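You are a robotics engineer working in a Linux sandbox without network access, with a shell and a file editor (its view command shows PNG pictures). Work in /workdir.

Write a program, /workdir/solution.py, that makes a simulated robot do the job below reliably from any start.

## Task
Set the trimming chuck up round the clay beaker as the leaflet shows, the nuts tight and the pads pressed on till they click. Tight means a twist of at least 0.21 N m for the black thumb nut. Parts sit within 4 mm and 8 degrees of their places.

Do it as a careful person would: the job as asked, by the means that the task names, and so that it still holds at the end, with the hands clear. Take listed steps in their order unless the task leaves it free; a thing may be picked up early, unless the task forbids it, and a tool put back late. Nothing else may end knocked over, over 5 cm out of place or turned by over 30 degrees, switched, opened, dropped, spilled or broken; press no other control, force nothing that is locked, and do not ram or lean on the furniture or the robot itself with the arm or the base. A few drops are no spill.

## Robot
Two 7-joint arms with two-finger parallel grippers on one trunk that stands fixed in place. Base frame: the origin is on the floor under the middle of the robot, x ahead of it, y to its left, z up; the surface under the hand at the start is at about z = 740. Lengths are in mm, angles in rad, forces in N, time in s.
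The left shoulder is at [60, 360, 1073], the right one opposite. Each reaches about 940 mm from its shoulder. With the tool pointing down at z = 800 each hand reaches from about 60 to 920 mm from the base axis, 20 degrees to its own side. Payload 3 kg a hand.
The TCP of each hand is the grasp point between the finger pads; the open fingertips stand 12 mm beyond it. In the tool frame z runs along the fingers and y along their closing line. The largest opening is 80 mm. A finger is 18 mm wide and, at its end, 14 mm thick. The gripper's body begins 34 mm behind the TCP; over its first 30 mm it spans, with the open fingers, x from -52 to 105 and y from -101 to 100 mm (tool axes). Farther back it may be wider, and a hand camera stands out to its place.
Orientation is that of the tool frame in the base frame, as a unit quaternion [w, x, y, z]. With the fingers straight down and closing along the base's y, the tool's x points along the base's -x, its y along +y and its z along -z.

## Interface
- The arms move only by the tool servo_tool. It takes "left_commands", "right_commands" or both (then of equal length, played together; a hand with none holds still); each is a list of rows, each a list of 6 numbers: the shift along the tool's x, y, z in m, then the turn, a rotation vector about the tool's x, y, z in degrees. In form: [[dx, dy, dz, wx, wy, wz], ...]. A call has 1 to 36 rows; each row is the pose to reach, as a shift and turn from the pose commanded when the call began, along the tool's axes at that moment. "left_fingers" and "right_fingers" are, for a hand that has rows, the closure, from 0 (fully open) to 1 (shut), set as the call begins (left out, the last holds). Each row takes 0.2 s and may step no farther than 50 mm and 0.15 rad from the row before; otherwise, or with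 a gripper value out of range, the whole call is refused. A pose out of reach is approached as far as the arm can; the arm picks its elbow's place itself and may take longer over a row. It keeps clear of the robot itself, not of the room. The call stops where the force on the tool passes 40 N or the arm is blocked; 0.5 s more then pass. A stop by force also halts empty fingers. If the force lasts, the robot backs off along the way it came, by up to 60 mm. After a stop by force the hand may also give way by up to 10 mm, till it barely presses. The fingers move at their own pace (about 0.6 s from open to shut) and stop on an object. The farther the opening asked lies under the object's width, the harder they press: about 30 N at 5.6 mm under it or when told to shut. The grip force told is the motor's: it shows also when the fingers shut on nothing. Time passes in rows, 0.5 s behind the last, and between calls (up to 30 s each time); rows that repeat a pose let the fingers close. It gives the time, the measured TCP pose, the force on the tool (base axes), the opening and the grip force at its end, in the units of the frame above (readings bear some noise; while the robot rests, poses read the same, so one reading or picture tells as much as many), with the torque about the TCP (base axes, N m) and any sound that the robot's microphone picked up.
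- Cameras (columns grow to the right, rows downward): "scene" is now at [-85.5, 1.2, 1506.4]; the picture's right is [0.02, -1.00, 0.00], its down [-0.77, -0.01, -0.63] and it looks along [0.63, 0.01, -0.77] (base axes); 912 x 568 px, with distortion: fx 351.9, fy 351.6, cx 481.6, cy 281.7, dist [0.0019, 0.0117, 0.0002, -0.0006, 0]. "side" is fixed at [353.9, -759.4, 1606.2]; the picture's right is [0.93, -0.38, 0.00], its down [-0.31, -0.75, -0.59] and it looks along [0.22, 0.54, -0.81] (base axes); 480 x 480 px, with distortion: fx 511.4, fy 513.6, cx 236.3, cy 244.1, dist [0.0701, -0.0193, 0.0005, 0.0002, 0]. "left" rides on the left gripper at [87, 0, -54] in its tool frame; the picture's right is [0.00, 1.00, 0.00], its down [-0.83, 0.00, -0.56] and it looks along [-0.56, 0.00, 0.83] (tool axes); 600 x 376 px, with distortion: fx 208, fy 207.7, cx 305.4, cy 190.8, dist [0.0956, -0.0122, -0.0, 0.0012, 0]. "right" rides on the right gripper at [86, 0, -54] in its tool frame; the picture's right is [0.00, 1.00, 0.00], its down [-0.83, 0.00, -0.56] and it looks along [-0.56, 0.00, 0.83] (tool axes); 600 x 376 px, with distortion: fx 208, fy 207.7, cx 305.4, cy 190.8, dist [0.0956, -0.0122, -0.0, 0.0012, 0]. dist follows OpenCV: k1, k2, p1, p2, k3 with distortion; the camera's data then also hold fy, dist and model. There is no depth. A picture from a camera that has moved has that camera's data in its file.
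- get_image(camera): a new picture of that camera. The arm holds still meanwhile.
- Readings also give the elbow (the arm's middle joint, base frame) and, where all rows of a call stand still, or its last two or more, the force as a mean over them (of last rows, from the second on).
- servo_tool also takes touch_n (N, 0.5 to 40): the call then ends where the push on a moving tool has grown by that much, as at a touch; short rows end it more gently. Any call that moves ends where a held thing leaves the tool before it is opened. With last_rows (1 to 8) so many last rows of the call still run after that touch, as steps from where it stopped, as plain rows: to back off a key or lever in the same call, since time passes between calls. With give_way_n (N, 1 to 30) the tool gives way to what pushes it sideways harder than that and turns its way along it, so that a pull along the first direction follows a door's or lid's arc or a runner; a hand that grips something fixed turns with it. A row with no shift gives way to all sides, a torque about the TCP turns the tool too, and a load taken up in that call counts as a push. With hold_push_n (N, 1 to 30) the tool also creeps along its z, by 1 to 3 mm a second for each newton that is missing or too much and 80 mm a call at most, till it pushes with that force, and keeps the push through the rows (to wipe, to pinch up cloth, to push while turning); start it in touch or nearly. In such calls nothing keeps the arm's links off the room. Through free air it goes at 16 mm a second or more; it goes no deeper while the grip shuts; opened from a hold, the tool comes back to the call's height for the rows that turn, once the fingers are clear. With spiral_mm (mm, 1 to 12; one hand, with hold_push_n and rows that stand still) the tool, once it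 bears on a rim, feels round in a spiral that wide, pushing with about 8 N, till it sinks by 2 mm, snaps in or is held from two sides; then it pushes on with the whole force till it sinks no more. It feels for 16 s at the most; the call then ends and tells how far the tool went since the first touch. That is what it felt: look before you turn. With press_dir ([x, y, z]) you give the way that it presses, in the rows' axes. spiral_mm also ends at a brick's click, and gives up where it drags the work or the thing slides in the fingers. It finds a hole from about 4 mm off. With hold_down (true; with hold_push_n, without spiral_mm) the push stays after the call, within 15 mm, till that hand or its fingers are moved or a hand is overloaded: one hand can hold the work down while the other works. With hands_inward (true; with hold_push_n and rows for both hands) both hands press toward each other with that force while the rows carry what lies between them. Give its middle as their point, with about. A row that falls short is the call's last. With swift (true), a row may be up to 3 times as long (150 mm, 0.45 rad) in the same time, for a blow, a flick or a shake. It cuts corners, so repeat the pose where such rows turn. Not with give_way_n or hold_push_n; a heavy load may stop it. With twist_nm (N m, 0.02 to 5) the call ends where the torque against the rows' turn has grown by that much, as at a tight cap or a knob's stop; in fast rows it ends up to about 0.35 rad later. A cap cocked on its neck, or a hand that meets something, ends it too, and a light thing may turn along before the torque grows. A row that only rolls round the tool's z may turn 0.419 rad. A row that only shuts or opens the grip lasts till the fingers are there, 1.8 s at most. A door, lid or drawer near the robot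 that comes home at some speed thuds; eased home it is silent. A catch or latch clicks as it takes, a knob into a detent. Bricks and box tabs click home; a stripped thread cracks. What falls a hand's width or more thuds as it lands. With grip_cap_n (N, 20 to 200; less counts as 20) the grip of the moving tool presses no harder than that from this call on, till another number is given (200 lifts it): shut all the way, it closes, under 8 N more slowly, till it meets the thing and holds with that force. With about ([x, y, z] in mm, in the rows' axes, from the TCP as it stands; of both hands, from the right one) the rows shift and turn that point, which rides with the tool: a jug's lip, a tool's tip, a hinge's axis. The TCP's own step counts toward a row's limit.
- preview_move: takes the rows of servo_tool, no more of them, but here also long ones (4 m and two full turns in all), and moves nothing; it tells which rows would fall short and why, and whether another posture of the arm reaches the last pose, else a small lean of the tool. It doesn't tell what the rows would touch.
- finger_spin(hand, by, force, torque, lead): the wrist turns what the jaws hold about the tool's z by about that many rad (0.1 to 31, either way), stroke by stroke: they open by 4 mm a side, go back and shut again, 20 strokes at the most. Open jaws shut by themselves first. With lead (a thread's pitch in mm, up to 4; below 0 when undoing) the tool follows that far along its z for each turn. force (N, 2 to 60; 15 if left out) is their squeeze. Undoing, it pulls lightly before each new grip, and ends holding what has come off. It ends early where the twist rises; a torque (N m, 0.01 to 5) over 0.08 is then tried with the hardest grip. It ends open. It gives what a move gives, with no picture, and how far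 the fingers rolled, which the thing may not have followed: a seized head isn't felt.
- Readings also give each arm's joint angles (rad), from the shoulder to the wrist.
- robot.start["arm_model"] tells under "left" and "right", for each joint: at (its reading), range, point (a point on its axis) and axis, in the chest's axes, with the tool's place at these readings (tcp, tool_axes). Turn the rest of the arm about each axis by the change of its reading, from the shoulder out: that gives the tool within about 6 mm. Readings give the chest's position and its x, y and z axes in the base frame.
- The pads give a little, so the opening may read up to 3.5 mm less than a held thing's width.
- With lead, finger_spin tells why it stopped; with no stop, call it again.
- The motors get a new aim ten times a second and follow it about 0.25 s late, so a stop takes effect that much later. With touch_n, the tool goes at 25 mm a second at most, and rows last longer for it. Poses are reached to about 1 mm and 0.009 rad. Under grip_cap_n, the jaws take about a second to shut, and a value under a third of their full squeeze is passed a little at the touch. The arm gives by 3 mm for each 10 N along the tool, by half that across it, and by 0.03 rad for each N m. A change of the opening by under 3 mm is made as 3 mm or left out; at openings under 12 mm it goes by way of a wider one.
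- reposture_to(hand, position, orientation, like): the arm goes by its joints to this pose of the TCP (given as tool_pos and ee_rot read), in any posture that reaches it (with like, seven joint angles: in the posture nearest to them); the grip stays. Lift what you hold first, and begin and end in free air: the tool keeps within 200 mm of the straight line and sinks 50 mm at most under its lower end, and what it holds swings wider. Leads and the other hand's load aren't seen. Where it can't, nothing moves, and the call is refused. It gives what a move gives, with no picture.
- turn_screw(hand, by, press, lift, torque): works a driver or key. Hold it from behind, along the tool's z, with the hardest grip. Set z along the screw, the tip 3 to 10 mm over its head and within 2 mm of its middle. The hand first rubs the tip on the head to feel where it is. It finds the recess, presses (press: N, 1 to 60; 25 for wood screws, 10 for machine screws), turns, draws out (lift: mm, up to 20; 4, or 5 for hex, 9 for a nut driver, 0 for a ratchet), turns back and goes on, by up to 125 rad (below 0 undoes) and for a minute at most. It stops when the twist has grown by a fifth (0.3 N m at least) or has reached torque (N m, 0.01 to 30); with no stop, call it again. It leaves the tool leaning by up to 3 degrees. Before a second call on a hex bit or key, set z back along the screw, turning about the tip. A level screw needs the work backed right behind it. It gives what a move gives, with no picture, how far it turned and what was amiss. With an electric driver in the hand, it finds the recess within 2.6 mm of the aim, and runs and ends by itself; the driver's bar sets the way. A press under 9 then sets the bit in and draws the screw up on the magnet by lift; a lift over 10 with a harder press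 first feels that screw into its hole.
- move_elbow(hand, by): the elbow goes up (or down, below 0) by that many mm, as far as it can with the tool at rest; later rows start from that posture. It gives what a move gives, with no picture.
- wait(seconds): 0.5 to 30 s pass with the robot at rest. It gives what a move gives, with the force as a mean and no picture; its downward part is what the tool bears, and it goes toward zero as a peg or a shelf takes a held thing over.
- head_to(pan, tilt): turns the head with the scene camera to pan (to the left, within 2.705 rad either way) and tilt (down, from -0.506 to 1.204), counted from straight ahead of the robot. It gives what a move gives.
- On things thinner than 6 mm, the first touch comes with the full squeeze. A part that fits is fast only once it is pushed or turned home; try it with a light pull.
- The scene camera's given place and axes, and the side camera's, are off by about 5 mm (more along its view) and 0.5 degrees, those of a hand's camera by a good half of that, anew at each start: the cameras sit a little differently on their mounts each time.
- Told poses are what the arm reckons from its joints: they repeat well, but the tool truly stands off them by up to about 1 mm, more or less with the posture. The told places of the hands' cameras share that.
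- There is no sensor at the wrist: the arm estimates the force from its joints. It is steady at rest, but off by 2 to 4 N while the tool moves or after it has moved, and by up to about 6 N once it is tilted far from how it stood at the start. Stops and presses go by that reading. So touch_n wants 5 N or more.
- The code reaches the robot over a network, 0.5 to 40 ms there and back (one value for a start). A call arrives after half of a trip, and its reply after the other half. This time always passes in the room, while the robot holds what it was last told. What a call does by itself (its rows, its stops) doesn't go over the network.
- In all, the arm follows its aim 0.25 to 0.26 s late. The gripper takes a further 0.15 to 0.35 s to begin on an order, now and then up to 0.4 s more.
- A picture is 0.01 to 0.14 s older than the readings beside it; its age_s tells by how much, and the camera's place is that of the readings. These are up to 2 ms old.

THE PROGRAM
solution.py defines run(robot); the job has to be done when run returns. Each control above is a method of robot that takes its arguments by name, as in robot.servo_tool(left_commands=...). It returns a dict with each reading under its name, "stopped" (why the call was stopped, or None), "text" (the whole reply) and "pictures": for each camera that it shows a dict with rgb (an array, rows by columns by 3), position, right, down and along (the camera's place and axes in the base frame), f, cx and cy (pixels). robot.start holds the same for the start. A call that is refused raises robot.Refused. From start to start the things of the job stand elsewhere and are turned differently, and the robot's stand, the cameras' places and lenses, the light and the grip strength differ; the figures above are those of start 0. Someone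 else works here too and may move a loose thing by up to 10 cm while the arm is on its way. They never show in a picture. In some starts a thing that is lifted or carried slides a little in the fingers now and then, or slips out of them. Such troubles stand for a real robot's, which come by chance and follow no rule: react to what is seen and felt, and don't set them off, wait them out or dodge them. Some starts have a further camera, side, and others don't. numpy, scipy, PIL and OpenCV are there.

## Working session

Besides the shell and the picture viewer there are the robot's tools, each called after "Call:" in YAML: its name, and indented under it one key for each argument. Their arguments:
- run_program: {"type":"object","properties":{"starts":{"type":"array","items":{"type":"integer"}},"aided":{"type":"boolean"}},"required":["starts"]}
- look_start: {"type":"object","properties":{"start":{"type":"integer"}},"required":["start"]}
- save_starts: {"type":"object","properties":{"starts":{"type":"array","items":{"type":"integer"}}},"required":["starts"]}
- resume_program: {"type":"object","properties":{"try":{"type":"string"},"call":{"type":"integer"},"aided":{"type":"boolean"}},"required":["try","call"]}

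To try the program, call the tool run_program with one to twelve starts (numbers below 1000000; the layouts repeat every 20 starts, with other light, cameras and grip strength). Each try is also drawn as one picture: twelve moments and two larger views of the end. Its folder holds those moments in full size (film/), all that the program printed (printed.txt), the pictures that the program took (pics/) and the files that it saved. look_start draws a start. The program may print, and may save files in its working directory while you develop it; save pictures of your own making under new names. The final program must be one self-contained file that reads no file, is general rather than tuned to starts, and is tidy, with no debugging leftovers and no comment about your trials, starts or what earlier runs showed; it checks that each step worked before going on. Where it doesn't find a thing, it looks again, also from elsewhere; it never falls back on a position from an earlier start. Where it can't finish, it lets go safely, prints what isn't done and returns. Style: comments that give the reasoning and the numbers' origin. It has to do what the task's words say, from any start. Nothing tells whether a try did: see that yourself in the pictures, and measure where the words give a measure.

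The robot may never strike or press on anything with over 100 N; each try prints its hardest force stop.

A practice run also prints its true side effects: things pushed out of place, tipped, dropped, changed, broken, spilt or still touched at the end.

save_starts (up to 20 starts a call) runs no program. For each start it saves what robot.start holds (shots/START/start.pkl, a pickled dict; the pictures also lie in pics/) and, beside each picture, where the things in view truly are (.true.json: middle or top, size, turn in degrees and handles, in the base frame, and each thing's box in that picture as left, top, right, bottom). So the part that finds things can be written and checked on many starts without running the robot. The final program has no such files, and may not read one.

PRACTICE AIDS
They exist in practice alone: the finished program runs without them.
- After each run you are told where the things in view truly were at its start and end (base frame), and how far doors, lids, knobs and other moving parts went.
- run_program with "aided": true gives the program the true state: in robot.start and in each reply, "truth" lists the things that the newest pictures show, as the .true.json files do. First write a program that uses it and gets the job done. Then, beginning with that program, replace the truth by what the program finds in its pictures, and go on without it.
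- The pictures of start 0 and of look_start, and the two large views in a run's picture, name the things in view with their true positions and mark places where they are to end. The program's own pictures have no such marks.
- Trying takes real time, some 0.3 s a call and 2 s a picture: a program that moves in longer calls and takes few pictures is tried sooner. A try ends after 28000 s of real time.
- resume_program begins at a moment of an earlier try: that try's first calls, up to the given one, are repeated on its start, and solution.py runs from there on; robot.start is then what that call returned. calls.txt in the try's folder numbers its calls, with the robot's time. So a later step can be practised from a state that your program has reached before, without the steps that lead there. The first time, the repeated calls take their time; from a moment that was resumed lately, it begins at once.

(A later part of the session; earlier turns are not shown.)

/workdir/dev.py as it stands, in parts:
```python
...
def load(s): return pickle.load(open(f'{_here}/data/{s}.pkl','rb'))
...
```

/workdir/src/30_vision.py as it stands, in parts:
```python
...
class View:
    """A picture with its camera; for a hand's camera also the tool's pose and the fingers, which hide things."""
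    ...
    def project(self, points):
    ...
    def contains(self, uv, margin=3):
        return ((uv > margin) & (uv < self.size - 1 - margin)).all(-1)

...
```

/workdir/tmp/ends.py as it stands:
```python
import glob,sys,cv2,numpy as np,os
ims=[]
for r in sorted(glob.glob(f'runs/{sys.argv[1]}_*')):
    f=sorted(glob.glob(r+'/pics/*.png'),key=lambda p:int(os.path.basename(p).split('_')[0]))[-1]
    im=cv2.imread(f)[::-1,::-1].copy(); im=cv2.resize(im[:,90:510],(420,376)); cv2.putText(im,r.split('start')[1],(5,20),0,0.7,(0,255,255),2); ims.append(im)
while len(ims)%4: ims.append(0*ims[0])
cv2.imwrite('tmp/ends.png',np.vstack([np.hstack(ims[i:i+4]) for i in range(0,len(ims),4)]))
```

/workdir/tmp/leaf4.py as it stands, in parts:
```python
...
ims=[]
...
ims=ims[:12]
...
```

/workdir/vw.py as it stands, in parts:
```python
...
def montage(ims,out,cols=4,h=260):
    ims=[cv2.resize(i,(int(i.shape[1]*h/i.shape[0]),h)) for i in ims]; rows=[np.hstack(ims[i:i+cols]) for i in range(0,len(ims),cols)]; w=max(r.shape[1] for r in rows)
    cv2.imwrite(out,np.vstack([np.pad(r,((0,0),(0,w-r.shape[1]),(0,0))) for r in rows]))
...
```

Call:
run_program:
  starts: [220,227,237,221,223,225,228,230,232,234,236,239]

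```text
start 220: the program ran to its end; ended at 1911 s after 1131 calls; force stops 0; side effects: none; picture: runs/036_start220/film.png
truly, at the start (base frame, mm): chuck plate middle [565.0, -75.0, 789.0], turned -90.0 degrees; chuck jaw middle [548.0, 126.0, 761.0], turned 54.0 degrees; nylon washer middle [580.0, -245.0, 766.0], turned -90.0 degrees; steel chuck post middle [655.0, -265.0, 787.0], turned -90.0 degrees; chuck jaw middle [571.0, 343.0, 749.0], turned -178.0 degrees; nylon washer middle [580.0, -295.0, 766.0], turned -90.0 degrees; steel chuck post middle [655.0, -320.0, 787.0], turned -90.0 degrees; chuck jaw middle [671.0, 225.0, 761.0], turned -135.0 degrees; nylon washer middle [580.0, -345.0, 766.0], turned -90.0 degrees; steel chuck post middle [655.0, -375.0, 787.0], turned -90.0 degrees; cork mat middle [435.0, 105.0, 758.0], turned -90.0 degrees; wooden centring cone middle [401.0, 200.0, 771.0], turned 47.0 degrees; upturned clay beaker middle [429.0, 346.0, 768.0], turned -174.0 degrees; brass trimming spinner middle [406.0, 37.0, 762.0], turned 111.0 degrees; black thumb nut middle [534.0, -256.0, 760.0], turned 126.0 degrees; rubber pad middle [417.0, -108.0, 765.0], turned 118.0 degrees
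truly, at the end (base frame, mm): chuck plate middle [565.0, -76.0, 789.0], turned -91.0 degrees; chuck jaw middle [637.0, -76.0, 791.0], turned 0.0 degrees; nylon washer middle [659.0, -77.0, 802.0], turned -91.0 degrees; steel chuck post middle [543.0, -111.0, 817.0], turned -76.0 degrees; chuck jaw middle [530.0, -14.0, 791.0], turned 119.0 degrees; nylon washer middle [519.0, 7.0, 802.0], turned -135.0 degrees; steel chuck post middle [608.0, -76.0, 817.0], turned -91.0 degrees; chuck jaw middle [528.0, -136.0, 791.0], turned -121.0 degrees; nylon washer middle [517.0, -157.0, 802.0], turned -60.0 degrees; steel chuck post middle [545.0, -39.0, 817.0], turned -92.0 degrees; cork mat middle [566.0, -75.0, 788.0], turned -92.0 degrees; wooden centring cone middle [565.0, -76.0, 813.0], turned 45.0 degrees; upturned clay beaker middle [564.0, -76.0, 838.0], turned 5.0 degrees; brass trimming spinner middle [565.0, -75.0, 886.0], turned 110.0 degrees; black thumb nut middle [659.0, -77.0, 812.0], turned 104.0 degrees; rubber pad middle [545.0, -39.0, 849.0], turned 119.0 degrees
The chuck is set up.

start 227: the program ran to its end; ended at 3055 s after 1484 calls; force stops 0; side effects: none; picture: runs/036_start227/film.png
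truly, at the start (base frame, mm): chuck plate middle [715.0, -75.0, 789.0], turned -90.0 degrees; chuck jaw middle [837.0, 130.0, 761.0], turned 120.0 degrees; nylon washer middle [730.0, -245.0, 766.0], turned -90.0 degrees; steel chuck post middle [805.0, -265.0, 787.0], turned -90.0 degrees; chuck jaw middle [687.0, 340.0, 749.0], turned -174.0 degrees; nylon washer middle [730.0, -295.0, 766.0], turned -90.0 degrees; steel chuck post middle [805.0, -320.0, 787.0], turned -90.0 degrees; chuck jaw middle [554.0, 280.0, 761.0], turned -9.0 degrees; nylon washer middle [730.0, -345.0, 766.0], turned -90.0 degrees; steel chuck post middle [805.0, -375.0, 787.0], turned -90.0 degrees; cork mat middle [585.0, 105.0, 758.0], turned -90.0 degrees; wooden centring cone middle [658.0, 151.0, 771.0], turned 111.0 degrees; upturned clay beaker middle [809.0, 363.0, 769.0], turned 3.0 degrees; brass trimming spinner middle [570.0, 10.0, 762.0], turned -90.0 degrees; black thumb nut middle [619.0, -236.0, 760.0], turned 90.0 degrees; rubber pad middle [640.0, -284.0, 765.0], turned -114.0 degrees
truly, at the end (base frame, mm): chuck plate middle [714.0, -75.0, 789.0], turned -91.0 degrees; chuck jaw middle [680.0, -12.0, 791.0], turned 119.0 degrees; nylon washer middle [669.0, 7.0, 802.0], turned -91.0 degrees; steel chuck post middle [757.0, -75.0, 817.0], turned -91.0 degrees; chuck jaw middle [678.0, -137.0, 791.0], turned -120.0 degrees; nylon washer middle [809.0, -76.0, 802.0], turned -62.0 degrees; steel chuck post middle [692.0, -112.0, 817.0], turned -84.0 degrees; chuck jaw middle [786.0, -75.0, 791.0], turned -1.0 degrees; nylon washer middle [667.0, -156.0, 802.0], turned -61.0 degrees; steel chuck post middle [661.0, -175.0, 757.0], turned 115.0 degrees; cork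 mat middle [715.0, -75.0, 788.0], turned -77.0 degrees; wooden centring cone middle [715.0, -75.0, 813.0], turned 110.0 degrees; upturned clay beaker middle [809.0, 363.0, 769.0], turned 3.0 degrees; brass trimming spinner middle [570.0, 10.0, 762.0], turned -90.0 degrees; black thumb nut middle [666.0, -156.0, 812.0], turned 59.0 degrees; rubber pad middle [640.0, -284.0, 765.0], turned -114.0 degrees
Trying again: the jaw slipped out of the fingers.
Trying again: the post slipped out of the fingers.
Trying again: the post is not where it was.
Trying again: the fingers did not get round the post.
Trying again: the fingers did not get round the post.
Trying again: the fingers did not get round the post.
Trying again: the fingers did not get round the post.
Trying again: the fingers did not get round the post.
Trying again: the post is not where it was.
Trying again: the post is not where it was.
Trying again: the fingers did not get round the post.
Not finished: no post is to be found. Fitted so far: {'cork mat': 1, 'cone': 1, 'jaw': 3, 'washer': 3, 'thumb nut': 3, 'post': 2}.

start 237: the program ran to its end; ended at 2107 s after 1260 calls; force stops 0; side effects: none; picture: runs/036_start237/film.png
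truly, at the start (base frame, mm): chuck plate middle [715.0, -25.0, 789.0], turned -90.0 degrees; chuck jaw middle [530.0, 164.0, 760.0], turned -50.0 degrees; nylon washer middle [730.0, -195.0, 766.0], turned -90.0 degrees; steel chuck post middle [805.0, -215.0, 787.0], turned -90.0 degrees; chuck jaw middle [762.0, 225.0, 761.0], turned -180.0 degrees; nylon washer middle [730.0, -245.0, 766.0], turned -90.0 degrees; steel chuck post middle [805.0, -270.0, 787.0], turned -90.0 degrees; chuck jaw middle [741.0, 365.0, 756.0], turned -155.0 degrees; nylon washer middle [730.0, -295.0, 766.0], turned -90.0 degrees; steel chuck post middle [805.0, -325.0, 787.0], turned -90.0 degrees; cork mat middle [530.0, -64.0, 756.0], turned -121.0 degrees; wooden centring cone middle [646.0, 386.0, 759.0], turned 170.0 degrees; upturned clay beaker middle [669.0, 258.0, 796.0], turned -2.0 degrees; brass trimming spinner middle [570.0, 60.0, 762.0], turned -90.0 degrees; black thumb nut middle [626.0, -187.0, 760.0], turned -156.0 degrees; rubber pad middle [580.0, -195.0, 765.0], turned 90.0 degrees
truly, at the end (base frame, mm): chuck plate middle [715.0, -25.0, 789.0], turned -91.0 degrees; chuck jaw middle [787.0, -27.0, 791.0], turned -1.0 degrees; nylon washer middle [666.0, -106.0, 802.0], turned -92.0 degrees; steel chuck post middle [695.0, 12.0, 817.0], turned -74.0 degrees; chuck jaw middle [679.0, -86.0, 791.0], turned -121.0 degrees; nylon washer middle [809.0, -27.0, 802.0], turned -62.0 degrees; steel chuck post middle [758.0, -26.0, 817.0], turned -92.0 degrees; chuck jaw middle [681.0, 37.0, 791.0], turned 119.0 degrees; nylon washer middle [670.0, 57.0, 802.0], turned -152.0 degrees; steel chuck post middle [694.0, -61.0, 817.0], turned -122.0 degrees; cork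 mat middle [716.0, -26.0, 788.0], turned -51.0 degrees; upturned clay beaker middle [714.0, -25.0, 838.0], turned 0.0 degrees; brass trimming spinner middle [714.0, -26.0, 886.0], turned -93.0 degrees; black thumb nut middle [666.0, -106.0, 812.0], turned 176.0 degrees; rubber pad middle [695.0, 12.0, 849.0], turned 90.0 degrees; black thumb nut middle [809.0, -27.0, 812.0], turned 91.0 degrees
The chuck is set up.

start 221: the program ran to its end; ended at 2028 s after 1170 calls; force stops 0; side effects: none; picture: runs/036_start221/film.png
truly, at the start (base frame, mm): chuck plate middle [715.0, 25.0, 789.0], turned -90.0 degrees; chuck jaw middle [808.0, 222.0, 761.0], turned 66.0 degrees; nylon washer middle [730.0, -145.0, 766.0], turned -90.0 degrees; steel chuck post middle [805.0, -165.0, 787.0], turned -90.0 degrees; chuck jaw middle [676.0, 271.0, 761.0], turned 44.0 degrees; nylon washer middle [730.0, -195.0, 766.0], turned -90.0 degrees; steel chuck post middle [805.0, -220.0, 787.0], turned -90.0 degrees; chuck jaw middle [730.0, 403.0, 759.0], turned 32.0 degrees; nylon washer middle [730.0, -245.0, 766.0], turned -90.0 degrees; steel chuck post middle [805.0, -275.0, 787.0], turned -90.0 degrees; cork mat middle [585.0, 205.0, 758.0], turned -90.0 degrees; wooden centring cone middle [543.0, 307.0, 771.0], turned -45.0 degrees; upturned clay beaker middle [633.0, 386.0, 796.0], turned -32.0 degrees; brass trimming spinner middle [567.0, 91.0, 762.0], turned 8.0 degrees; black thumb nut middle [655.0, -145.0, 760.0], turned 90.0 degrees; rubber pad middle [569.0, -91.0, 765.0], turned -167.0 degrees
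truly, at the end (base frame, mm): chuck plate middle [715.0, 25.0, 789.0], turned -91.0 degrees; chuck jaw middle [679.0, -37.0, 791.0], turned -120.0 degrees; nylon washer middle [809.0, 24.0, 802.0], turned 0.0 degrees; steel chuck post middle [757.0, 25.0, 817.0], turned -89.0 degrees; chuck jaw middle [787.0, 24.0, 791.0], turned 0.0 degrees; nylon washer middle [670.0, 108.0, 802.0], turned -151.0 degrees; steel chuck post middle [694.0, 62.0, 817.0], turned -74.0 degrees; chuck jaw middle [680.0, 87.0, 791.0], turned 119.0 degrees; nylon washer middle [667.0, -56.0, 802.0], turned -62.0 degrees; steel chuck post middle [694.0, -12.0, 817.0], turned -61.0 degrees; cork mat middle [716.0, 25.0, 788.0], turned -90.0 degrees; wooden centring cone middle [716.0, 25.0, 813.0], turned -44.0 degrees; upturned clay beaker middle [717.0, 25.0, 838.0], turned -41.0 degrees; brass trimming spinner middle [718.0, 24.0, 886.0], turned 6.0 degrees; black thumb nut middle [809.0, 24.0, 812.0], turned 100.0 degrees; rubber pad middle [757.0, 25.0, 849.0], turned -166.0 degrees
The chuck is set up.

start 223: the program ran to its end; ended at 1907 s after 1097 calls; force stops 0; side effects: none; picture: runs/036_start223/film.png
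truly, at the start (base frame, mm): chuck plate middle [665.0, 25.0, 789.0], turned -90.0 degrees; chuck jaw middle [791.0, 237.0, 761.0], turned 84.0 degrees; nylon washer middle [680.0, -145.0, 766.0], turned -90.0 degrees; steel chuck post middle [755.0, -165.0, 787.0], turned -90.0 degrees; chuck jaw middle [737.0, 274.0, 761.0], turned 97.0 degrees; nylon washer middle [680.0, -195.0, 766.0], turned -90.0 degrees; steel chuck post middle [755.0, -220.0, 787.0], turned -90.0 degrees; chuck jaw middle [665.0, 428.0, 749.0], turned -2.0 degrees; nylon washer middle [680.0, -245.0, 766.0], turned -90.0 degrees; steel chuck post middle [755.0, -275.0, 787.0], turned -90.0 degrees; cork mat middle [474.0, 215.0, 755.0], turned 0.0 degrees; wooden centring cone middle [516.0, 302.0, 771.0], turned 123.0 degrees; upturned clay beaker middle [504.0, 380.0, 796.0], turned 177.0 degrees; brass trimming spinner middle [520.0, 110.0, 762.0], turned -90.0 degrees; black thumb nut middle [515.0, 53.0, 760.0], turned 3.0 degrees; rubber pad middle [506.0, -103.0, 765.0], turned 14.0 degrees
truly, at the end (base frame, mm): chuck plate middle [665.0, 24.0, 789.0], turned -90.0 degrees; chuck jaw middle [630.0, 87.0, 791.0], turned 119.0 degrees; nylon washer middle [617.0, -57.0, 802.0], turned -91.0 degrees; steel chuck post middle [643.0, 62.0, 817.0], turned -90.0 degrees; chuck jaw middle [737.0, 24.0, 791.0], turned -1.0 degrees; nylon washer middle [759.0, 23.0, 802.0], turned -62.0 degrees; steel chuck post middle [708.0, 25.0, 817.0], turned -91.0 degrees; chuck jaw middle [629.0, -38.0, 791.0], turned -121.0 degrees; nylon washer middle [619.0, 107.0, 802.0], turned -90.0 degrees; steel chuck post middle [643.0, -13.0, 817.0], turned -91.0 degrees; cork mat middle [666.0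, 25.0, 788.0], turned -33.0 degrees; wooden centring cone middle [665.0, 24.0, 813.0], turned 123.0 degrees; upturned clay beaker middle [666.0, 23.0, 838.0], turned 177.0 degrees; brass trimming spinner middle [666.0, 24.0, 886.0], turned -90.0 degrees; black thumb nut middle [759.0, 24.0, 812.0], turned -18.0 degrees; rubber pad middle [643.0, -13.0, 849.0], turned 15.0 degrees
The chuck is set up.

start 225: the program ran to its end; ended at 1918 s after 1079 calls; force stops 0; side effects: none; picture: runs/036_start225/film.png
truly, at the start (base frame, mm): chuck plate middle [515.0, -25.0, 789.0], turned -90.0 degrees; chuck jaw middle [586.0, 152.0, 761.0], turned 10.0 degrees; nylon washer middle [530.0, -195.0, 766.0], turned -90.0 degrees; steel chuck post middle [605.0, -215.0, 787.0], turned -90.0 degrees; chuck jaw middle [624.0, 231.0, 761.0], turned 103.0 degrees; nylon washer middle [530.0, -245.0, 766.0], turned -90.0 degrees; steel chuck post middle [605.0, -270.0, 787.0], turned -90.0 degrees; chuck jaw middle [539.0, 395.0, 749.0], turned 3.0 degrees; nylon washer middle [530.0, -295.0, 766.0], turned -90.0 degrees; steel chuck post middle [605.0, -325.0, 787.0], turned -90.0 degrees; cork mat middle [385.0, 155.0, 758.0], turned -90.0 degrees; wooden centring cone middle [616.0, 328.0, 771.0], turned -168.0 degrees; upturned clay beaker middle [416.0, 396.0, 784.0], turned 43.0 degrees; brass trimming spinner middle [370.0, 60.0, 762.0], turned -90.0 degrees; black thumb nut middle [422.0, -174.0, 760.0], turned 90.0 degrees; rubber pad middle [469.0, -175.0, 765.0], turned -138.0 degrees
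truly, at the end (base frame, mm): chuck plate middle [515.0, -25.0, 789.0], turned -90.0 degrees; chuck jaw middle [587.0, -26.0, 791.0], turned -1.0 degrees; nylon washer middle [468.0, -106.0, 802.0], turned -29.0 degrees; steel chuck post middle [559.0, -25.0, 817.0], turned -90.0 degrees; chuck jaw middle [479.0, 37.0, 791.0], turned 120.0 degrees; nylon washer middle [469.0, 56.0, 802.0], turned -90.0 degrees; steel chuck post middle [495.0, -62.0, 817.0], turned -88.0 degrees; chuck jaw middle [480.0, -87.0, 791.0], turned -120.0 degrees; nylon washer middle [609.0, -26.0, 802.0], turned -91.0 degrees; steel chuck post middle [494.0, 12.0, 817.0], turned -75.0 degrees; cork mat middle [516.0, -26.0, 788.0], turned -78.0 degrees; wooden centring cone middle [515.0, -25.0, 813.0], turned -163.0 degrees; upturned clay beaker middle [515.0, -24.0, 838.0], turned 41.0 degrees; brass trimming spinner middle [516.0, -23.0, 886.0], turned -92.0 degrees; black thumb nut middle [469.0, 57.0, 812.0], turned 77.0 degrees; rubber pad middle [494.0, 12.0, 849.0], turned -136.0 degrees
The chuck is set up.

start 228: the program ran to its end; ended at 2063 s after 1274 calls; force stops 0; side effects: none; picture: runs/036_start228/film.png
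truly, at the start (base frame, mm): chuck plate middle [615.0, 75.0, 789.0], turned -90.0 degrees; chuck jaw middle [741.0, 438.0, 761.0], turned -153.0 degrees; nylon washer middle [630.0, -95.0, 766.0], turned -90.0 degrees; steel chuck post middle [705.0, -115.0, 787.0], turned -90.0 degrees; chuck jaw middle [443.0, 360.0, 761.0], turned -18.0 degrees; nylon washer middle [630.0, -145.0, 766.0], turned -90.0 degrees; steel chuck post middle [705.0, -170.0, 787.0], turned -90.0 degrees; chuck jaw middle [640.0, 445.0, 761.0], turned -64.0 degrees; nylon washer middle [630.0, -195.0, 766.0], turned -90.0 degrees; steel chuck post middle [705.0, -225.0, 787.0], turned -90.0 degrees; cork mat middle [713.0, 256.0, 758.0], turned -163.0 degrees; wooden centring cone middle [557.0, 305.0, 771.0], turned 79.0 degrees; upturned clay beaker middle [473.0, 520.0, 769.0], turned -1.0 degrees; brass trimming spinner middle [470.0, 160.0, 762.0], turned -90.0 degrees; black thumb nut middle [534.0, -116.0, 760.0], turned 58.0 degrees; rubber pad middle [481.0, -124.0, 765.0], turned -107.0 degrees
truly, at the end (base frame, mm): chuck plate middle [617.0, 76.0, 789.0], turned -91.0 degrees; chuck jaw middle [581.0, 139.0, 791.0], turned 118.0 degrees; nylon washer middle [710.0, 75.0, 802.0], turned -90.0 degrees; steel chuck post middle [596.0, 39.0, 817.0], turned -49.0 degrees; chuck jaw middle [580.0, 15.0, 791.0], turned -122.0 degrees; nylon washer middle [569.0, -5.0, 802.0], turned -16.0 degrees; steel chuck post middle [659.0, 76.0, 817.0], turned -90.0 degrees; chuck jaw middle [688.0, 75.0, 791.0], turned -1.0 degrees; nylon washer middle [571.0, 158.0, 802.0], turned -1.0 degrees; steel chuck post middle [595.0, 113.0, 817.0], turned -90.0 degrees; cork mat middle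 [617.0, 76.0, 788.0], turned -165.0 degrees; wooden centring cone middle [616.0, 76.0, 813.0], turned 83.0 degrees; upturned clay beaker middle [617.0, 77.0, 838.0], turned -164.0 degrees; brass trimming spinner middle [618.0, 76.0, 886.0], turned -90.0 degrees; black thumb nut middle [711.0, 75.0, 812.0], turned 33.0 degrees; rubber pad middle [595.0, 113.0, 849.0], turned -106.0 degrees
Trying again: the post slipped out of the fingers.
The chuck is set up.

start 230: the program ran to its end; ended at 1908 s after 1130 calls; force stops 1, the hardest at 40 N; side effects: none; picture: runs/036_start230/film.png
truly, at the start (base frame, mm): chuck plate middle [665.0, 25.0, 789.0], turned -90.0 degrees; chuck jaw middle [639.0, 233.0, 761.0], turned -3.0 degrees; nylon washer middle [680.0, -145.0, 766.0], turned -90.0 degrees; steel chuck post middle [755.0, -165.0, 787.0], turned -90.0 degrees; chuck jaw middle [692.0, 310.0, 761.0], turned 120.0 degrees; nylon washer middle [680.0, -195.0, 766.0], turned -90.0 degrees; steel chuck post middle [755.0, -220.0, 787.0], turned -90.0 degrees; chuck jaw middle [660.0, 447.0, 749.0], turned 154.0 degrees; nylon washer middle [680.0, -245.0, 766.0], turned -90.0 degrees; steel chuck post middle [755.0, -275.0, 787.0], turned -90.0 degrees; cork mat middle [482.0, 219.0, 757.0], turned -172.0 degrees; wooden centring cone middle [580.0, 326.0, 771.0], turned 81.0 degrees; upturned clay beaker middle [558.0, 460.0, 769.0], turned -178.0 degrees; brass trimming spinner middle [520.0, 110.0, 762.0], turned -90.0 degrees; black thumb nut middle [630.0, -147.0, 760.0], turned -63.0 degrees; rubber pad middle [547.0, -146.0, 765.0], turned 175.0 degrees
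truly, at the end (base frame, mm): chuck plate middle [666.0, 26.0, 789.0], turned -91.0 degrees; chuck jaw middle [738.0, 24.0, 791.0], turned -1.0 degrees; nylon washer middle [760.0, 25.0, 802.0], turned -61.0 degrees; steel chuck post middle [645.0, -10.0, 817.0], turned -89.0 degrees; chuck jaw middle [631.0, 89.0, 791.0], turned 119.0 degrees; nylon washer middle [621.0, 108.0, 802.0], turned -151.0 degrees; steel chuck post middle [645.0, 64.0, 817.0], turned -92.0 degrees; chuck jaw middle [630.0, -35.0, 791.0], turned -121.0 degrees; nylon washer middle [618.0, -56.0, 802.0], turned -61.0 degrees; steel chuck post middle [709.0, 25.0, 817.0], turned -89.0 degrees; cork mat middle [667.0, 26.0, 788.0], turned 155.0 degrees; wooden centring cone middle [667.0, 26.0, 813.0], turned 81.0 degrees; upturned clay beaker middle [668.0, 27.0, 838.0], turned -2.0 degrees; brass trimming spinner middle [669.0, 27.0, 886.0], turned -91.0 degrees; black thumb nut middle [760.0, 24.0, 812.0], turned -89.0 degrees; rubber pad middle [645.0, -10.0, 849.0], turned 175.0 degrees
The chuck is set up.

start 232: the program ran to its end; ended at 1925 s after 1117 calls; force stops 0; side effects: none; picture: runs/036_start232/film.png
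truly, at the start (base frame, mm): chuck plate middle [515.0, -25.0, 789.0], turned -90.0 degrees; chuck jaw middle [524.0, 138.0, 761.0], turned 179.0 degrees; nylon washer middle [530.0, -195.0, 766.0], turned -90.0 degrees; steel chuck post middle [605.0, -215.0, 787.0], turned -90.0 degrees; chuck jaw middle [436.0, 382.0, 755.0], turned -106.0 degrees; nylon washer middle [530.0, -245.0, 766.0], turned -90.0 degrees; steel chuck post middle [605.0, -270.0, 787.0], turned -90.0 degrees; chuck jaw middle [580.0, 266.0, 761.0], turned 157.0 degrees; nylon washer middle [530.0, -295.0, 766.0], turned -90.0 degrees; steel chuck post middle [605.0, -325.0, 787.0], turned -90.0 degrees; cork mat middle [350.0, 99.0, 758.0], turned -84.0 degrees; wooden centring cone middle [533.0, 365.0, 765.0], turned -77.0 degrees; upturned clay beaker middle [466.0, 256.0, 796.0], turned -137.0 degrees; brass trimming spinner middle [356.0, 22.0, 762.0], turned -23.0 degrees; black thumb nut middle [473.0, -197.0, 760.0], turned -177.0 degrees; rubber pad middle [366.0, -151.0, 765.0], turned 64.0 degrees
truly, at the end (base frame, mm): chuck plate middle [515.0, -26.0, 789.0], turned -91.0 degrees; chuck jaw middle [480.0, 37.0, 791.0], turned 120.0 degrees; nylon washer middle [609.0, -26.0, 802.0], turned -92.0 degrees; steel chuck post middle [494.0, -62.0, 817.0], turned -32.0 degrees; chuck jaw middle [587.0, -27.0, 791.0], turned -1.0 degrees; nylon washer middle [470.0, 56.0, 802.0], turned 13.0 degrees; steel chuck post middle [558.0, -26.0, 817.0], turned -90.0 degrees; chuck jaw middle [479.0, -87.0, 791.0], turned -121.0 degrees; nylon washer middle [467.0, -106.0, 802.0], turned -91.0 degrees; steel chuck post middle [495.0, 12.0, 817.0], turned -75.0 degrees; cork mat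 middle [515.0, -25.0, 788.0], turned -129.0 degrees; wooden centring cone middle [515.0, -26.0, 813.0], turned -80.0 degrees; upturned clay beaker middle [515.0, -25.0, 838.0], turned 178.0 degrees; brass trimming spinner middle [515.0, -25.0, 886.0], turned -24.0 degrees; black thumb nut middle [467.0, -106.0, 812.0], turned 155.0 degrees; rubber pad middle [558.0, -26.0, 849.0], turned 64.0 degrees
The chuck is set up.

start 234: the program ran to its end; ended at 1847 s after 1129 calls; force stops 0; side effects: none; picture: runs/036_start234/film.png
truly, at the start (base frame, mm): chuck plate middle [615.0, 25.0, 789.0], turned -90.0 degrees; chuck jaw middle [684.0, 213.0, 761.0], turned 150.0 degrees; nylon washer middle [630.0, -145.0, 766.0], turned -90.0 degrees; steel chuck post middle [705.0, -165.0, 787.0], turned -90.0 degrees; chuck jaw middle [549.0, 251.0, 761.0], turned -107.0 degrees; nylon washer middle [630.0, -195.0, 766.0], turned -90.0 degrees; steel chuck post middle [705.0, -220.0, 787.0], turned -90.0 degrees; chuck jaw middle [710.0, 357.0, 761.0], turned -23.0 degrees; nylon washer middle [630.0, -245.0, 766.0], turned -90.0 degrees; steel chuck post middle [705.0, -275.0, 787.0], turned -90.0 degrees; cork mat middle [485.0, 205.0, 758.0], turned -90.0 degrees; wooden centring cone middle [469.0, 344.0, 771.0], turned 134.0 degrees; upturned clay beaker middle [572.0, 446.0, 784.0], turned 173.0 degrees; brass trimming spinner middle [470.0, 110.0, 762.0], turned -90.0 degrees; black thumb nut middle [456.0, -104.0, 760.0], turned -174.0 degrees; rubber pad middle [513.0, -172.0, 765.0], turned -155.0 degrees
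truly, at the end (base frame, mm): chuck plate middle [614.0, 26.0, 789.0], turned -90.0 degrees; chuck jaw middle [579.0, -37.0, 791.0], turned -120.0 degrees; nylon washer middle [567.0, 107.0, 802.0], turned -91.0 degrees; steel chuck post middle [657.0, 25.0, 817.0], turned -89.0 degrees; chuck jaw middle [579.0, 88.0, 791.0], turned 120.0 degrees; nylon washer middle [567.0, -55.0, 802.0], turned -30.0 degrees; steel chuck post middle [594.0, -11.0, 817.0], turned -14.0 degrees; chuck jaw middle [685.0, 26.0, 791.0], turned 0.0 degrees; nylon washer middle [708.0, 26.0, 802.0], turned -91.0 degrees; steel chuck post middle [594.0, 63.0, 817.0], turned -72.0 degrees; cork mat middle [615.0, 26.0, 788.0], turned -73.0 degrees; wooden centring cone middle [614.0, 25.0, 813.0], turned 129.0 degrees; upturned clay beaker middle [614.0, 26.0, 838.0], turned 156.0 degrees; brass trimming spinner middle [615.0, 27.0, 886.0], turned -90.0 degrees; black thumb nut middle [708.0, 26.0, 812.0], turned 160.0 degrees; rubber pad middle [657.0, 25.0, 849.0], turned -157.0 degrees
The chuck is set up.

start 236: the program ran to its end; ended at 1933 s after 1127 calls; force stops 0; side effects: none; picture: runs/036_start236/film.png
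truly, at the start (base frame, mm): chuck plate middle [565.0, -75.0, 789.0], turned -90.0 degrees; chuck jaw middle [684.0, 107.0, 761.0], turned 174.0 degrees; nylon washer middle [580.0, -245.0, 766.0], turned -90.0 degrees; steel chuck post middle [655.0, -265.0, 787.0], turned -90.0 degrees; chuck jaw middle [649.0, 271.0, 761.0], turned 75.0 degrees; nylon washer middle [580.0, -295.0, 766.0], turned -90.0 degrees; steel chuck post middle [655.0, -320.0, 787.0], turned -90.0 degrees; chuck jaw middle [492.0, 343.0, 749.0], turned -44.0 degrees; nylon washer middle [580.0, -345.0, 766.0], turned -90.0 degrees; steel chuck post middle [655.0, -375.0, 787.0], turned -90.0 degrees; cork mat middle [382.0, 77.0, 757.0], turned 169.0 degrees; wooden centring cone middle [398.0, 293.0, 771.0], turned -93.0 degrees; upturned clay beaker middle [443.0, 166.0, 796.0], turned -127.0 degrees; brass trimming spinner middle [413.0, -82.0, 762.0], turned -32.0 degrees; black thumb nut middle [518.0, -249.0, 760.0], turned 106.0 degrees; rubber pad middle [453.0, -242.0, 765.0], turned -152.0 degrees
truly, at the end (base frame, mm): chuck plate middle [566.0, -75.0, 789.0], turned -90.0 degrees; chuck jaw middle [531.0, -136.0, 791.0], turned -121.0 degrees; nylon washer middle [659.0, -75.0, 802.0], turned -90.0 degrees; steel chuck post middle [545.0, -111.0, 817.0], turned -90.0 degrees; chuck jaw middle [638.0, -76.0, 791.0], turned 0.0 degrees; nylon washer middle [520.0, 8.0, 802.0], turned -151.0 degrees; steel chuck post middle [609.0, -75.0, 817.0], turned -91.0 degrees; chuck jaw middle [530.0, -12.0, 791.0], turned 120.0 degrees; nylon washer middle [519.0, -156.0, 802.0], turned -45.0 degrees; steel chuck post middle [544.0, -37.0, 817.0], turned -76.0 degrees; cork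 mat middle [566.0, -74.0, 788.0], turned 124.0 degrees; wooden centring cone middle [566.0, -74.0, 813.0], turned -92.0 degrees; upturned clay beaker middle [567.0, -76.0, 838.0], turned -112.0 degrees; brass trimming spinner middle [567.0, -76.0, 886.0], turned -32.0 degrees; black thumb nut middle [520.0, 7.0, 812.0], turned 88.0 degrees; rubber pad middle [609.0, -75.0, 849.0], turned -153.0 degrees
Trying again: the jaw slipped out of the fingers.
Trying again: the jaw is not plainly in its place.
The chuck is set up.

start 239: the program ran to its end; ended at 2158 s after 1300 calls; force stops 0; side effects: none; picture: runs/036_start239/film.png
truly, at the start (base frame, mm): chuck plate middle [665.0, 75.0, 789.0], turned -90.0 degrees; chuck jaw middle [757.0, 244.0, 761.0], turned -154.0 degrees; nylon washer middle [680.0, -95.0, 766.0], turned -90.0 degrees; steel chuck post middle [755.0, -115.0, 787.0], turned -90.0 degrees; chuck jaw middle [536.0, 325.0, 761.0], turned 14.0 degrees; nylon washer middle [680.0, -145.0, 766.0], turned -90.0 degrees; steel chuck post middle [755.0, -170.0, 787.0], turned -90.0 degrees; chuck jaw middle [744.0, 449.0, 760.0], turned 135.0 degrees; nylon washer middle [680.0, -195.0, 766.0], turned -90.0 degrees; steel chuck post middle [755.0, -225.0, 787.0], turned -90.0 degrees; cork mat middle [545.0, 248.0, 758.0], turned -173.0 degrees; wooden centring cone middle [594.0, 481.0, 759.0], turned 157.0 degrees; upturned clay beaker middle [682.0, 344.0, 796.0], turned -161.0 degrees; brass trimming spinner middle [512.0, 15.0, 762.0], turned 165.0 degrees; black thumb nut middle [591.0, -80.0, 760.0], turned -77.0 degrees; rubber pad middle [544.0, -99.0, 765.0], turned -94.0 degrees
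truly, at the end (base frame, mm): chuck plate middle [665.0, 75.0, 789.0], turned -90.0 degrees; chuck jaw middle [630.0, 138.0, 791.0], turned 119.0 degrees; nylon washer middle [759.0, 74.0, 802.0], turned -91.0 degrees; steel chuck post middle [645.0, 39.0, 817.0], turned -29.0 degrees; chuck jaw middle [737.0, 75.0, 791.0], turned 0.0 degrees; nylon washer middle [618.0, -7.0, 802.0], turned -1.0 degrees; steel chuck post middle [708.0, 75.0, 817.0], turned -90.0 degrees; chuck jaw middle [630.0, 14.0, 791.0], turned -120.0 degrees; nylon washer middle [619.0, 156.0, 802.0], turned -92.0 degrees; steel chuck post middle [644.0, 112.0, 817.0], turned -71.0 degrees; cork mat middle [666.0, 74.0, 788.0], turned -174.0 degrees; wooden centring cone middle [666.0, 75.0, 813.0], turned 156.0 degrees; upturned clay beaker middle [666.0, 73.0, 838.0], turned -131.0 degrees; brass trimming spinner middle [666.0, 73.0, 886.0], turned 164.0 degrees; black thumb nut middle [759.0, 74.0, 812.0], turned -112.0 degrees; rubber pad middle [708.0, 75.0, 849.0], turned -99.0 degrees
Trying again: the post slipped out of the fingers.
The chuck is set up.
```

```bash
cd /workdir && ./py tmp/ends.py 036; ls runs/036_start227; ls runs/036_start227/pics | wc -l; ls runs/036_start227/pics | tail -5; grep -n -i -E "left the|slip|thud" runs/036_start227/calls.txt | head; tail -3 runs/036_start227/calls.txt | cut -c1-250
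```

```text
calls.txt
film
film.png
pics
printed.txt
solution.py
512
983_right.png
988_right.json
988_right.png
999_right.json
999_right.png
1482 3049.7 s servo_tool
1483 3049.7 s get_image
1484 3054.6 s servo_tool
```

View /workdir/tmp/ends.png

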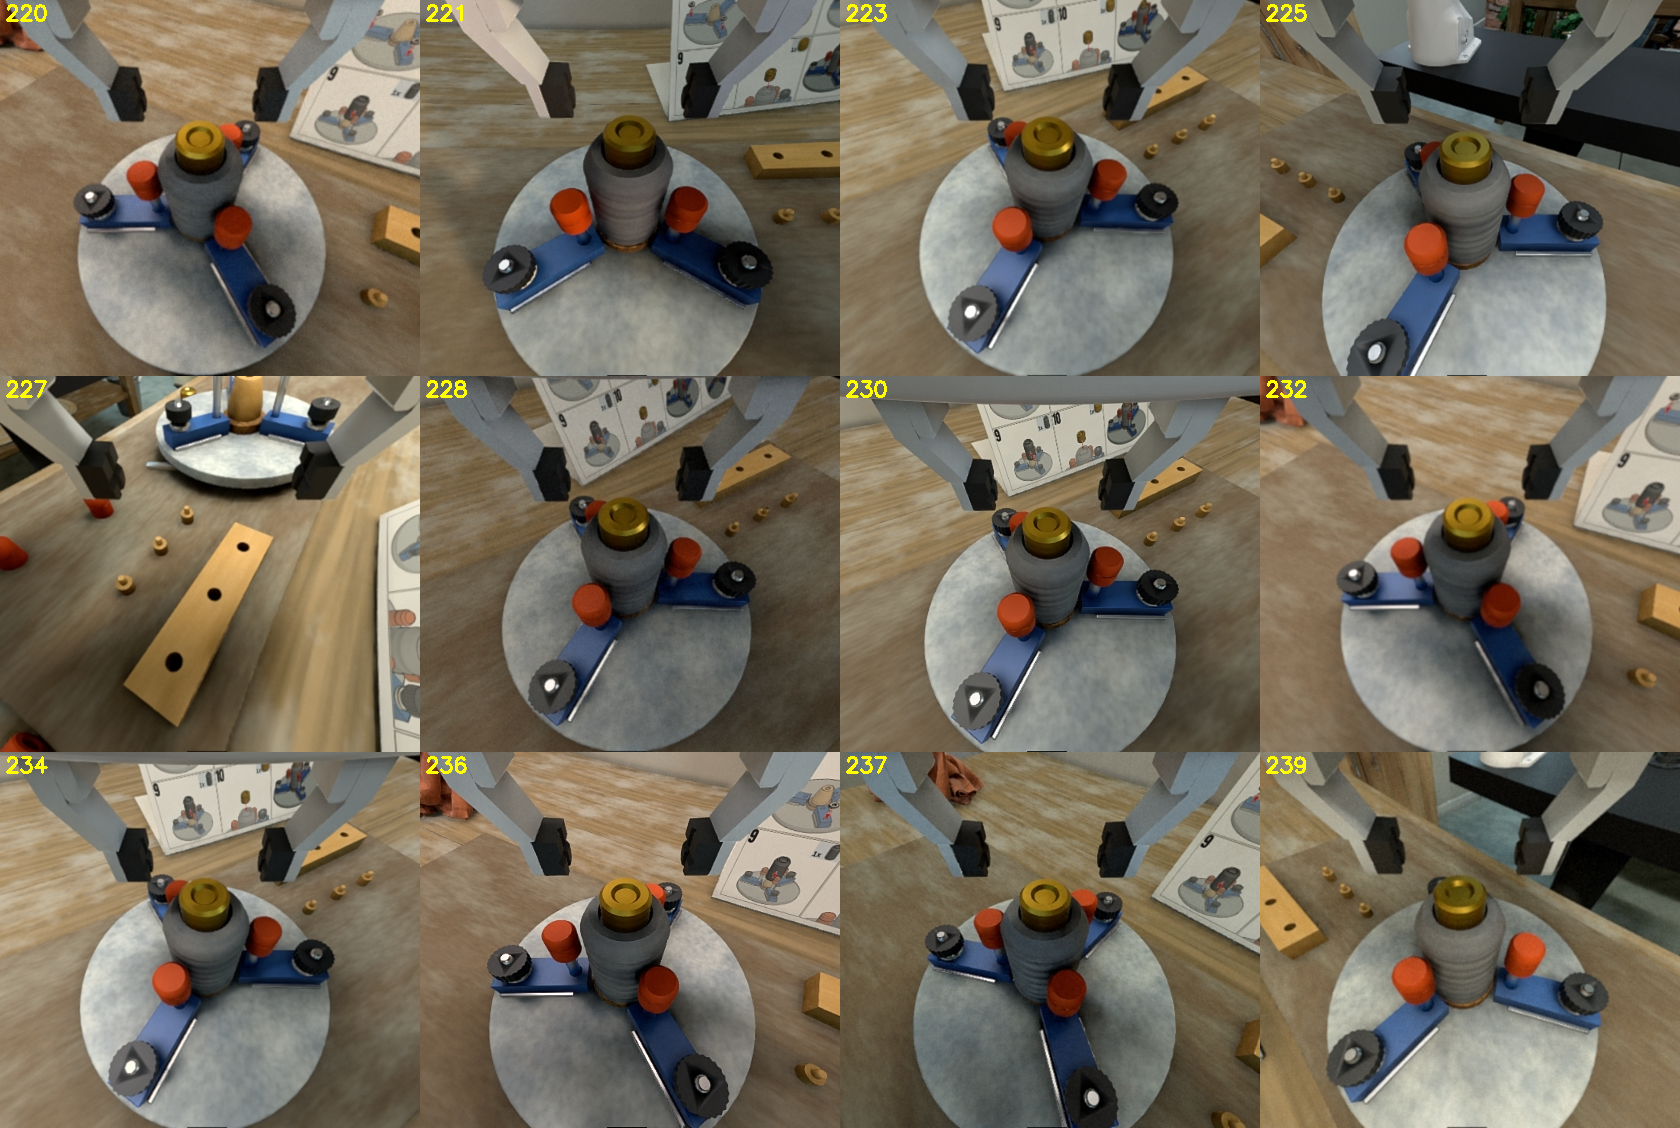

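View /workdir/runs/036_start227/film.png

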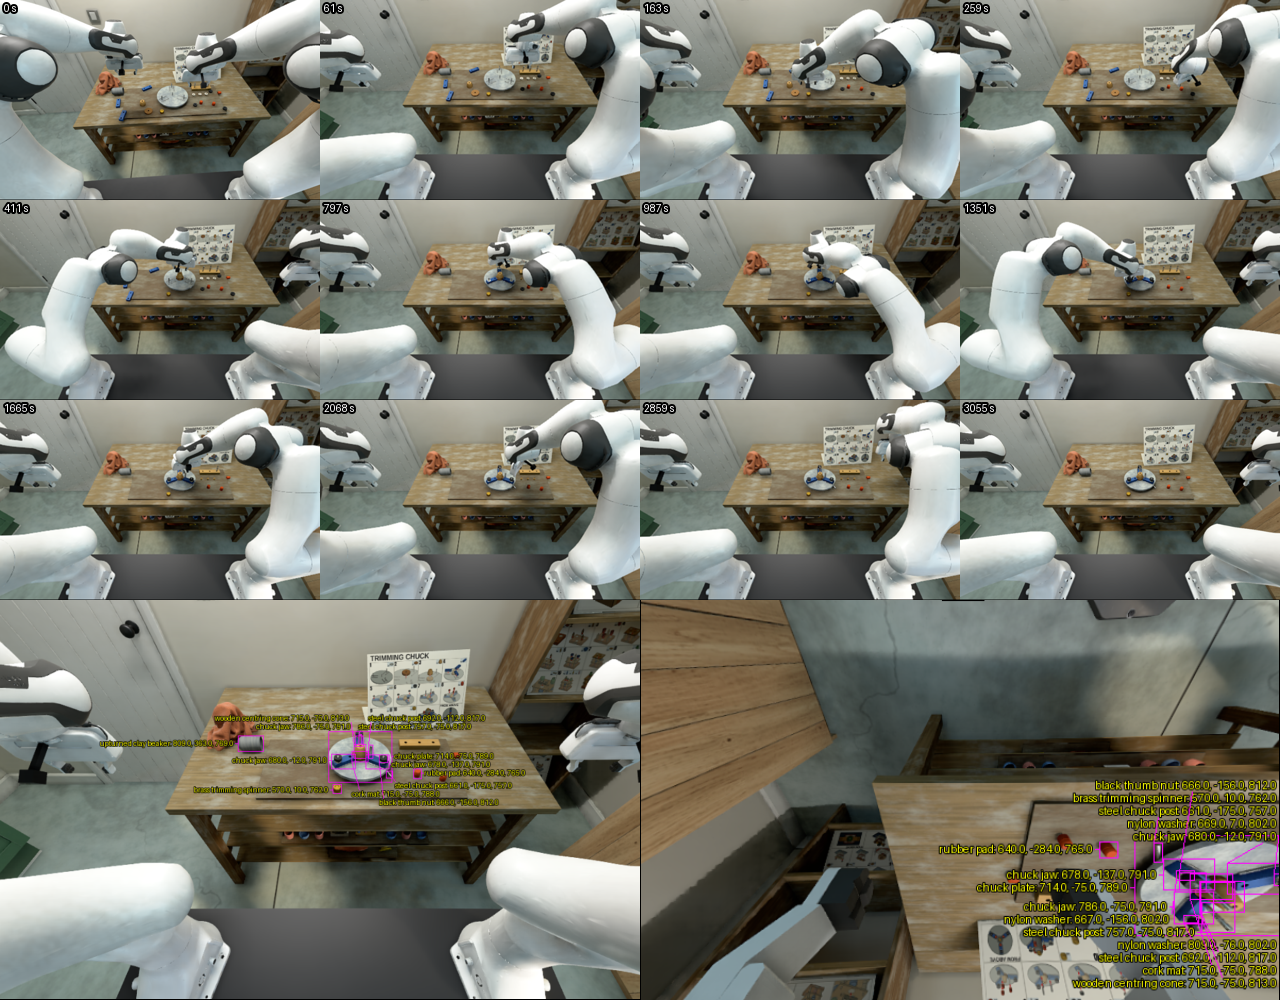

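```bash
cd /workdir && cat > tmp/p227.py <<'E'
from vw import *
import json
fs=sorted(glob.glob('runs/036_start227/pics/*.png'),key=lambda f:int(f.split('/')[-1].split('_')[0]))
P=np.array([661,-175,757.]); ims=[]
for f in fs:
    n=int(f.split('/')[-1].split('_')[0])
    if n<800 or 'scene' in f: continue
    j=json.load(open(f[:-3]+'json')); j['rgb']=cv2.imread(f)[...,::-1].copy(); v=View(j)
    uv=v.project(P); d=np.linalg.norm(v.eye-P)
    if v.contains(uv,20) and d<230:
        r=int(208*75/d); u=uv.astype(int); im=np.pad(cv2.imread(f),((200,200),(200,200),(0,0)))[u[1]+200-r:u[1]+200+r,u[0]+200-r:u[0]+200+r][::-1,::-1]
        im=cv2.resize(im,(200,200)); cv2.putText(im,str(n),(3,15),0,0.5,(0,255,255),1); ims.append((n,im))
print([n for n,_ in ims])
montage([i for n,i in ims if n>=900][:48],'tmp/p227.png',cols=8,h=200)
E
./py tmp/p227.py
```

```text
[973, 976, 983, 1020, 1026, 1083, 1088, 1108, 1113, 1118, 1128, 1133, 1139, 1145, 1150, 1166, 1171, 1176, 1181, 1186, 1202, 1207, 1212, 1223, 1228, 1247, 1252, 1301, 1306, 1310, 1320, 1325, 1340, 1345, 1349, 1354, 1360, 1365, 1381]
```

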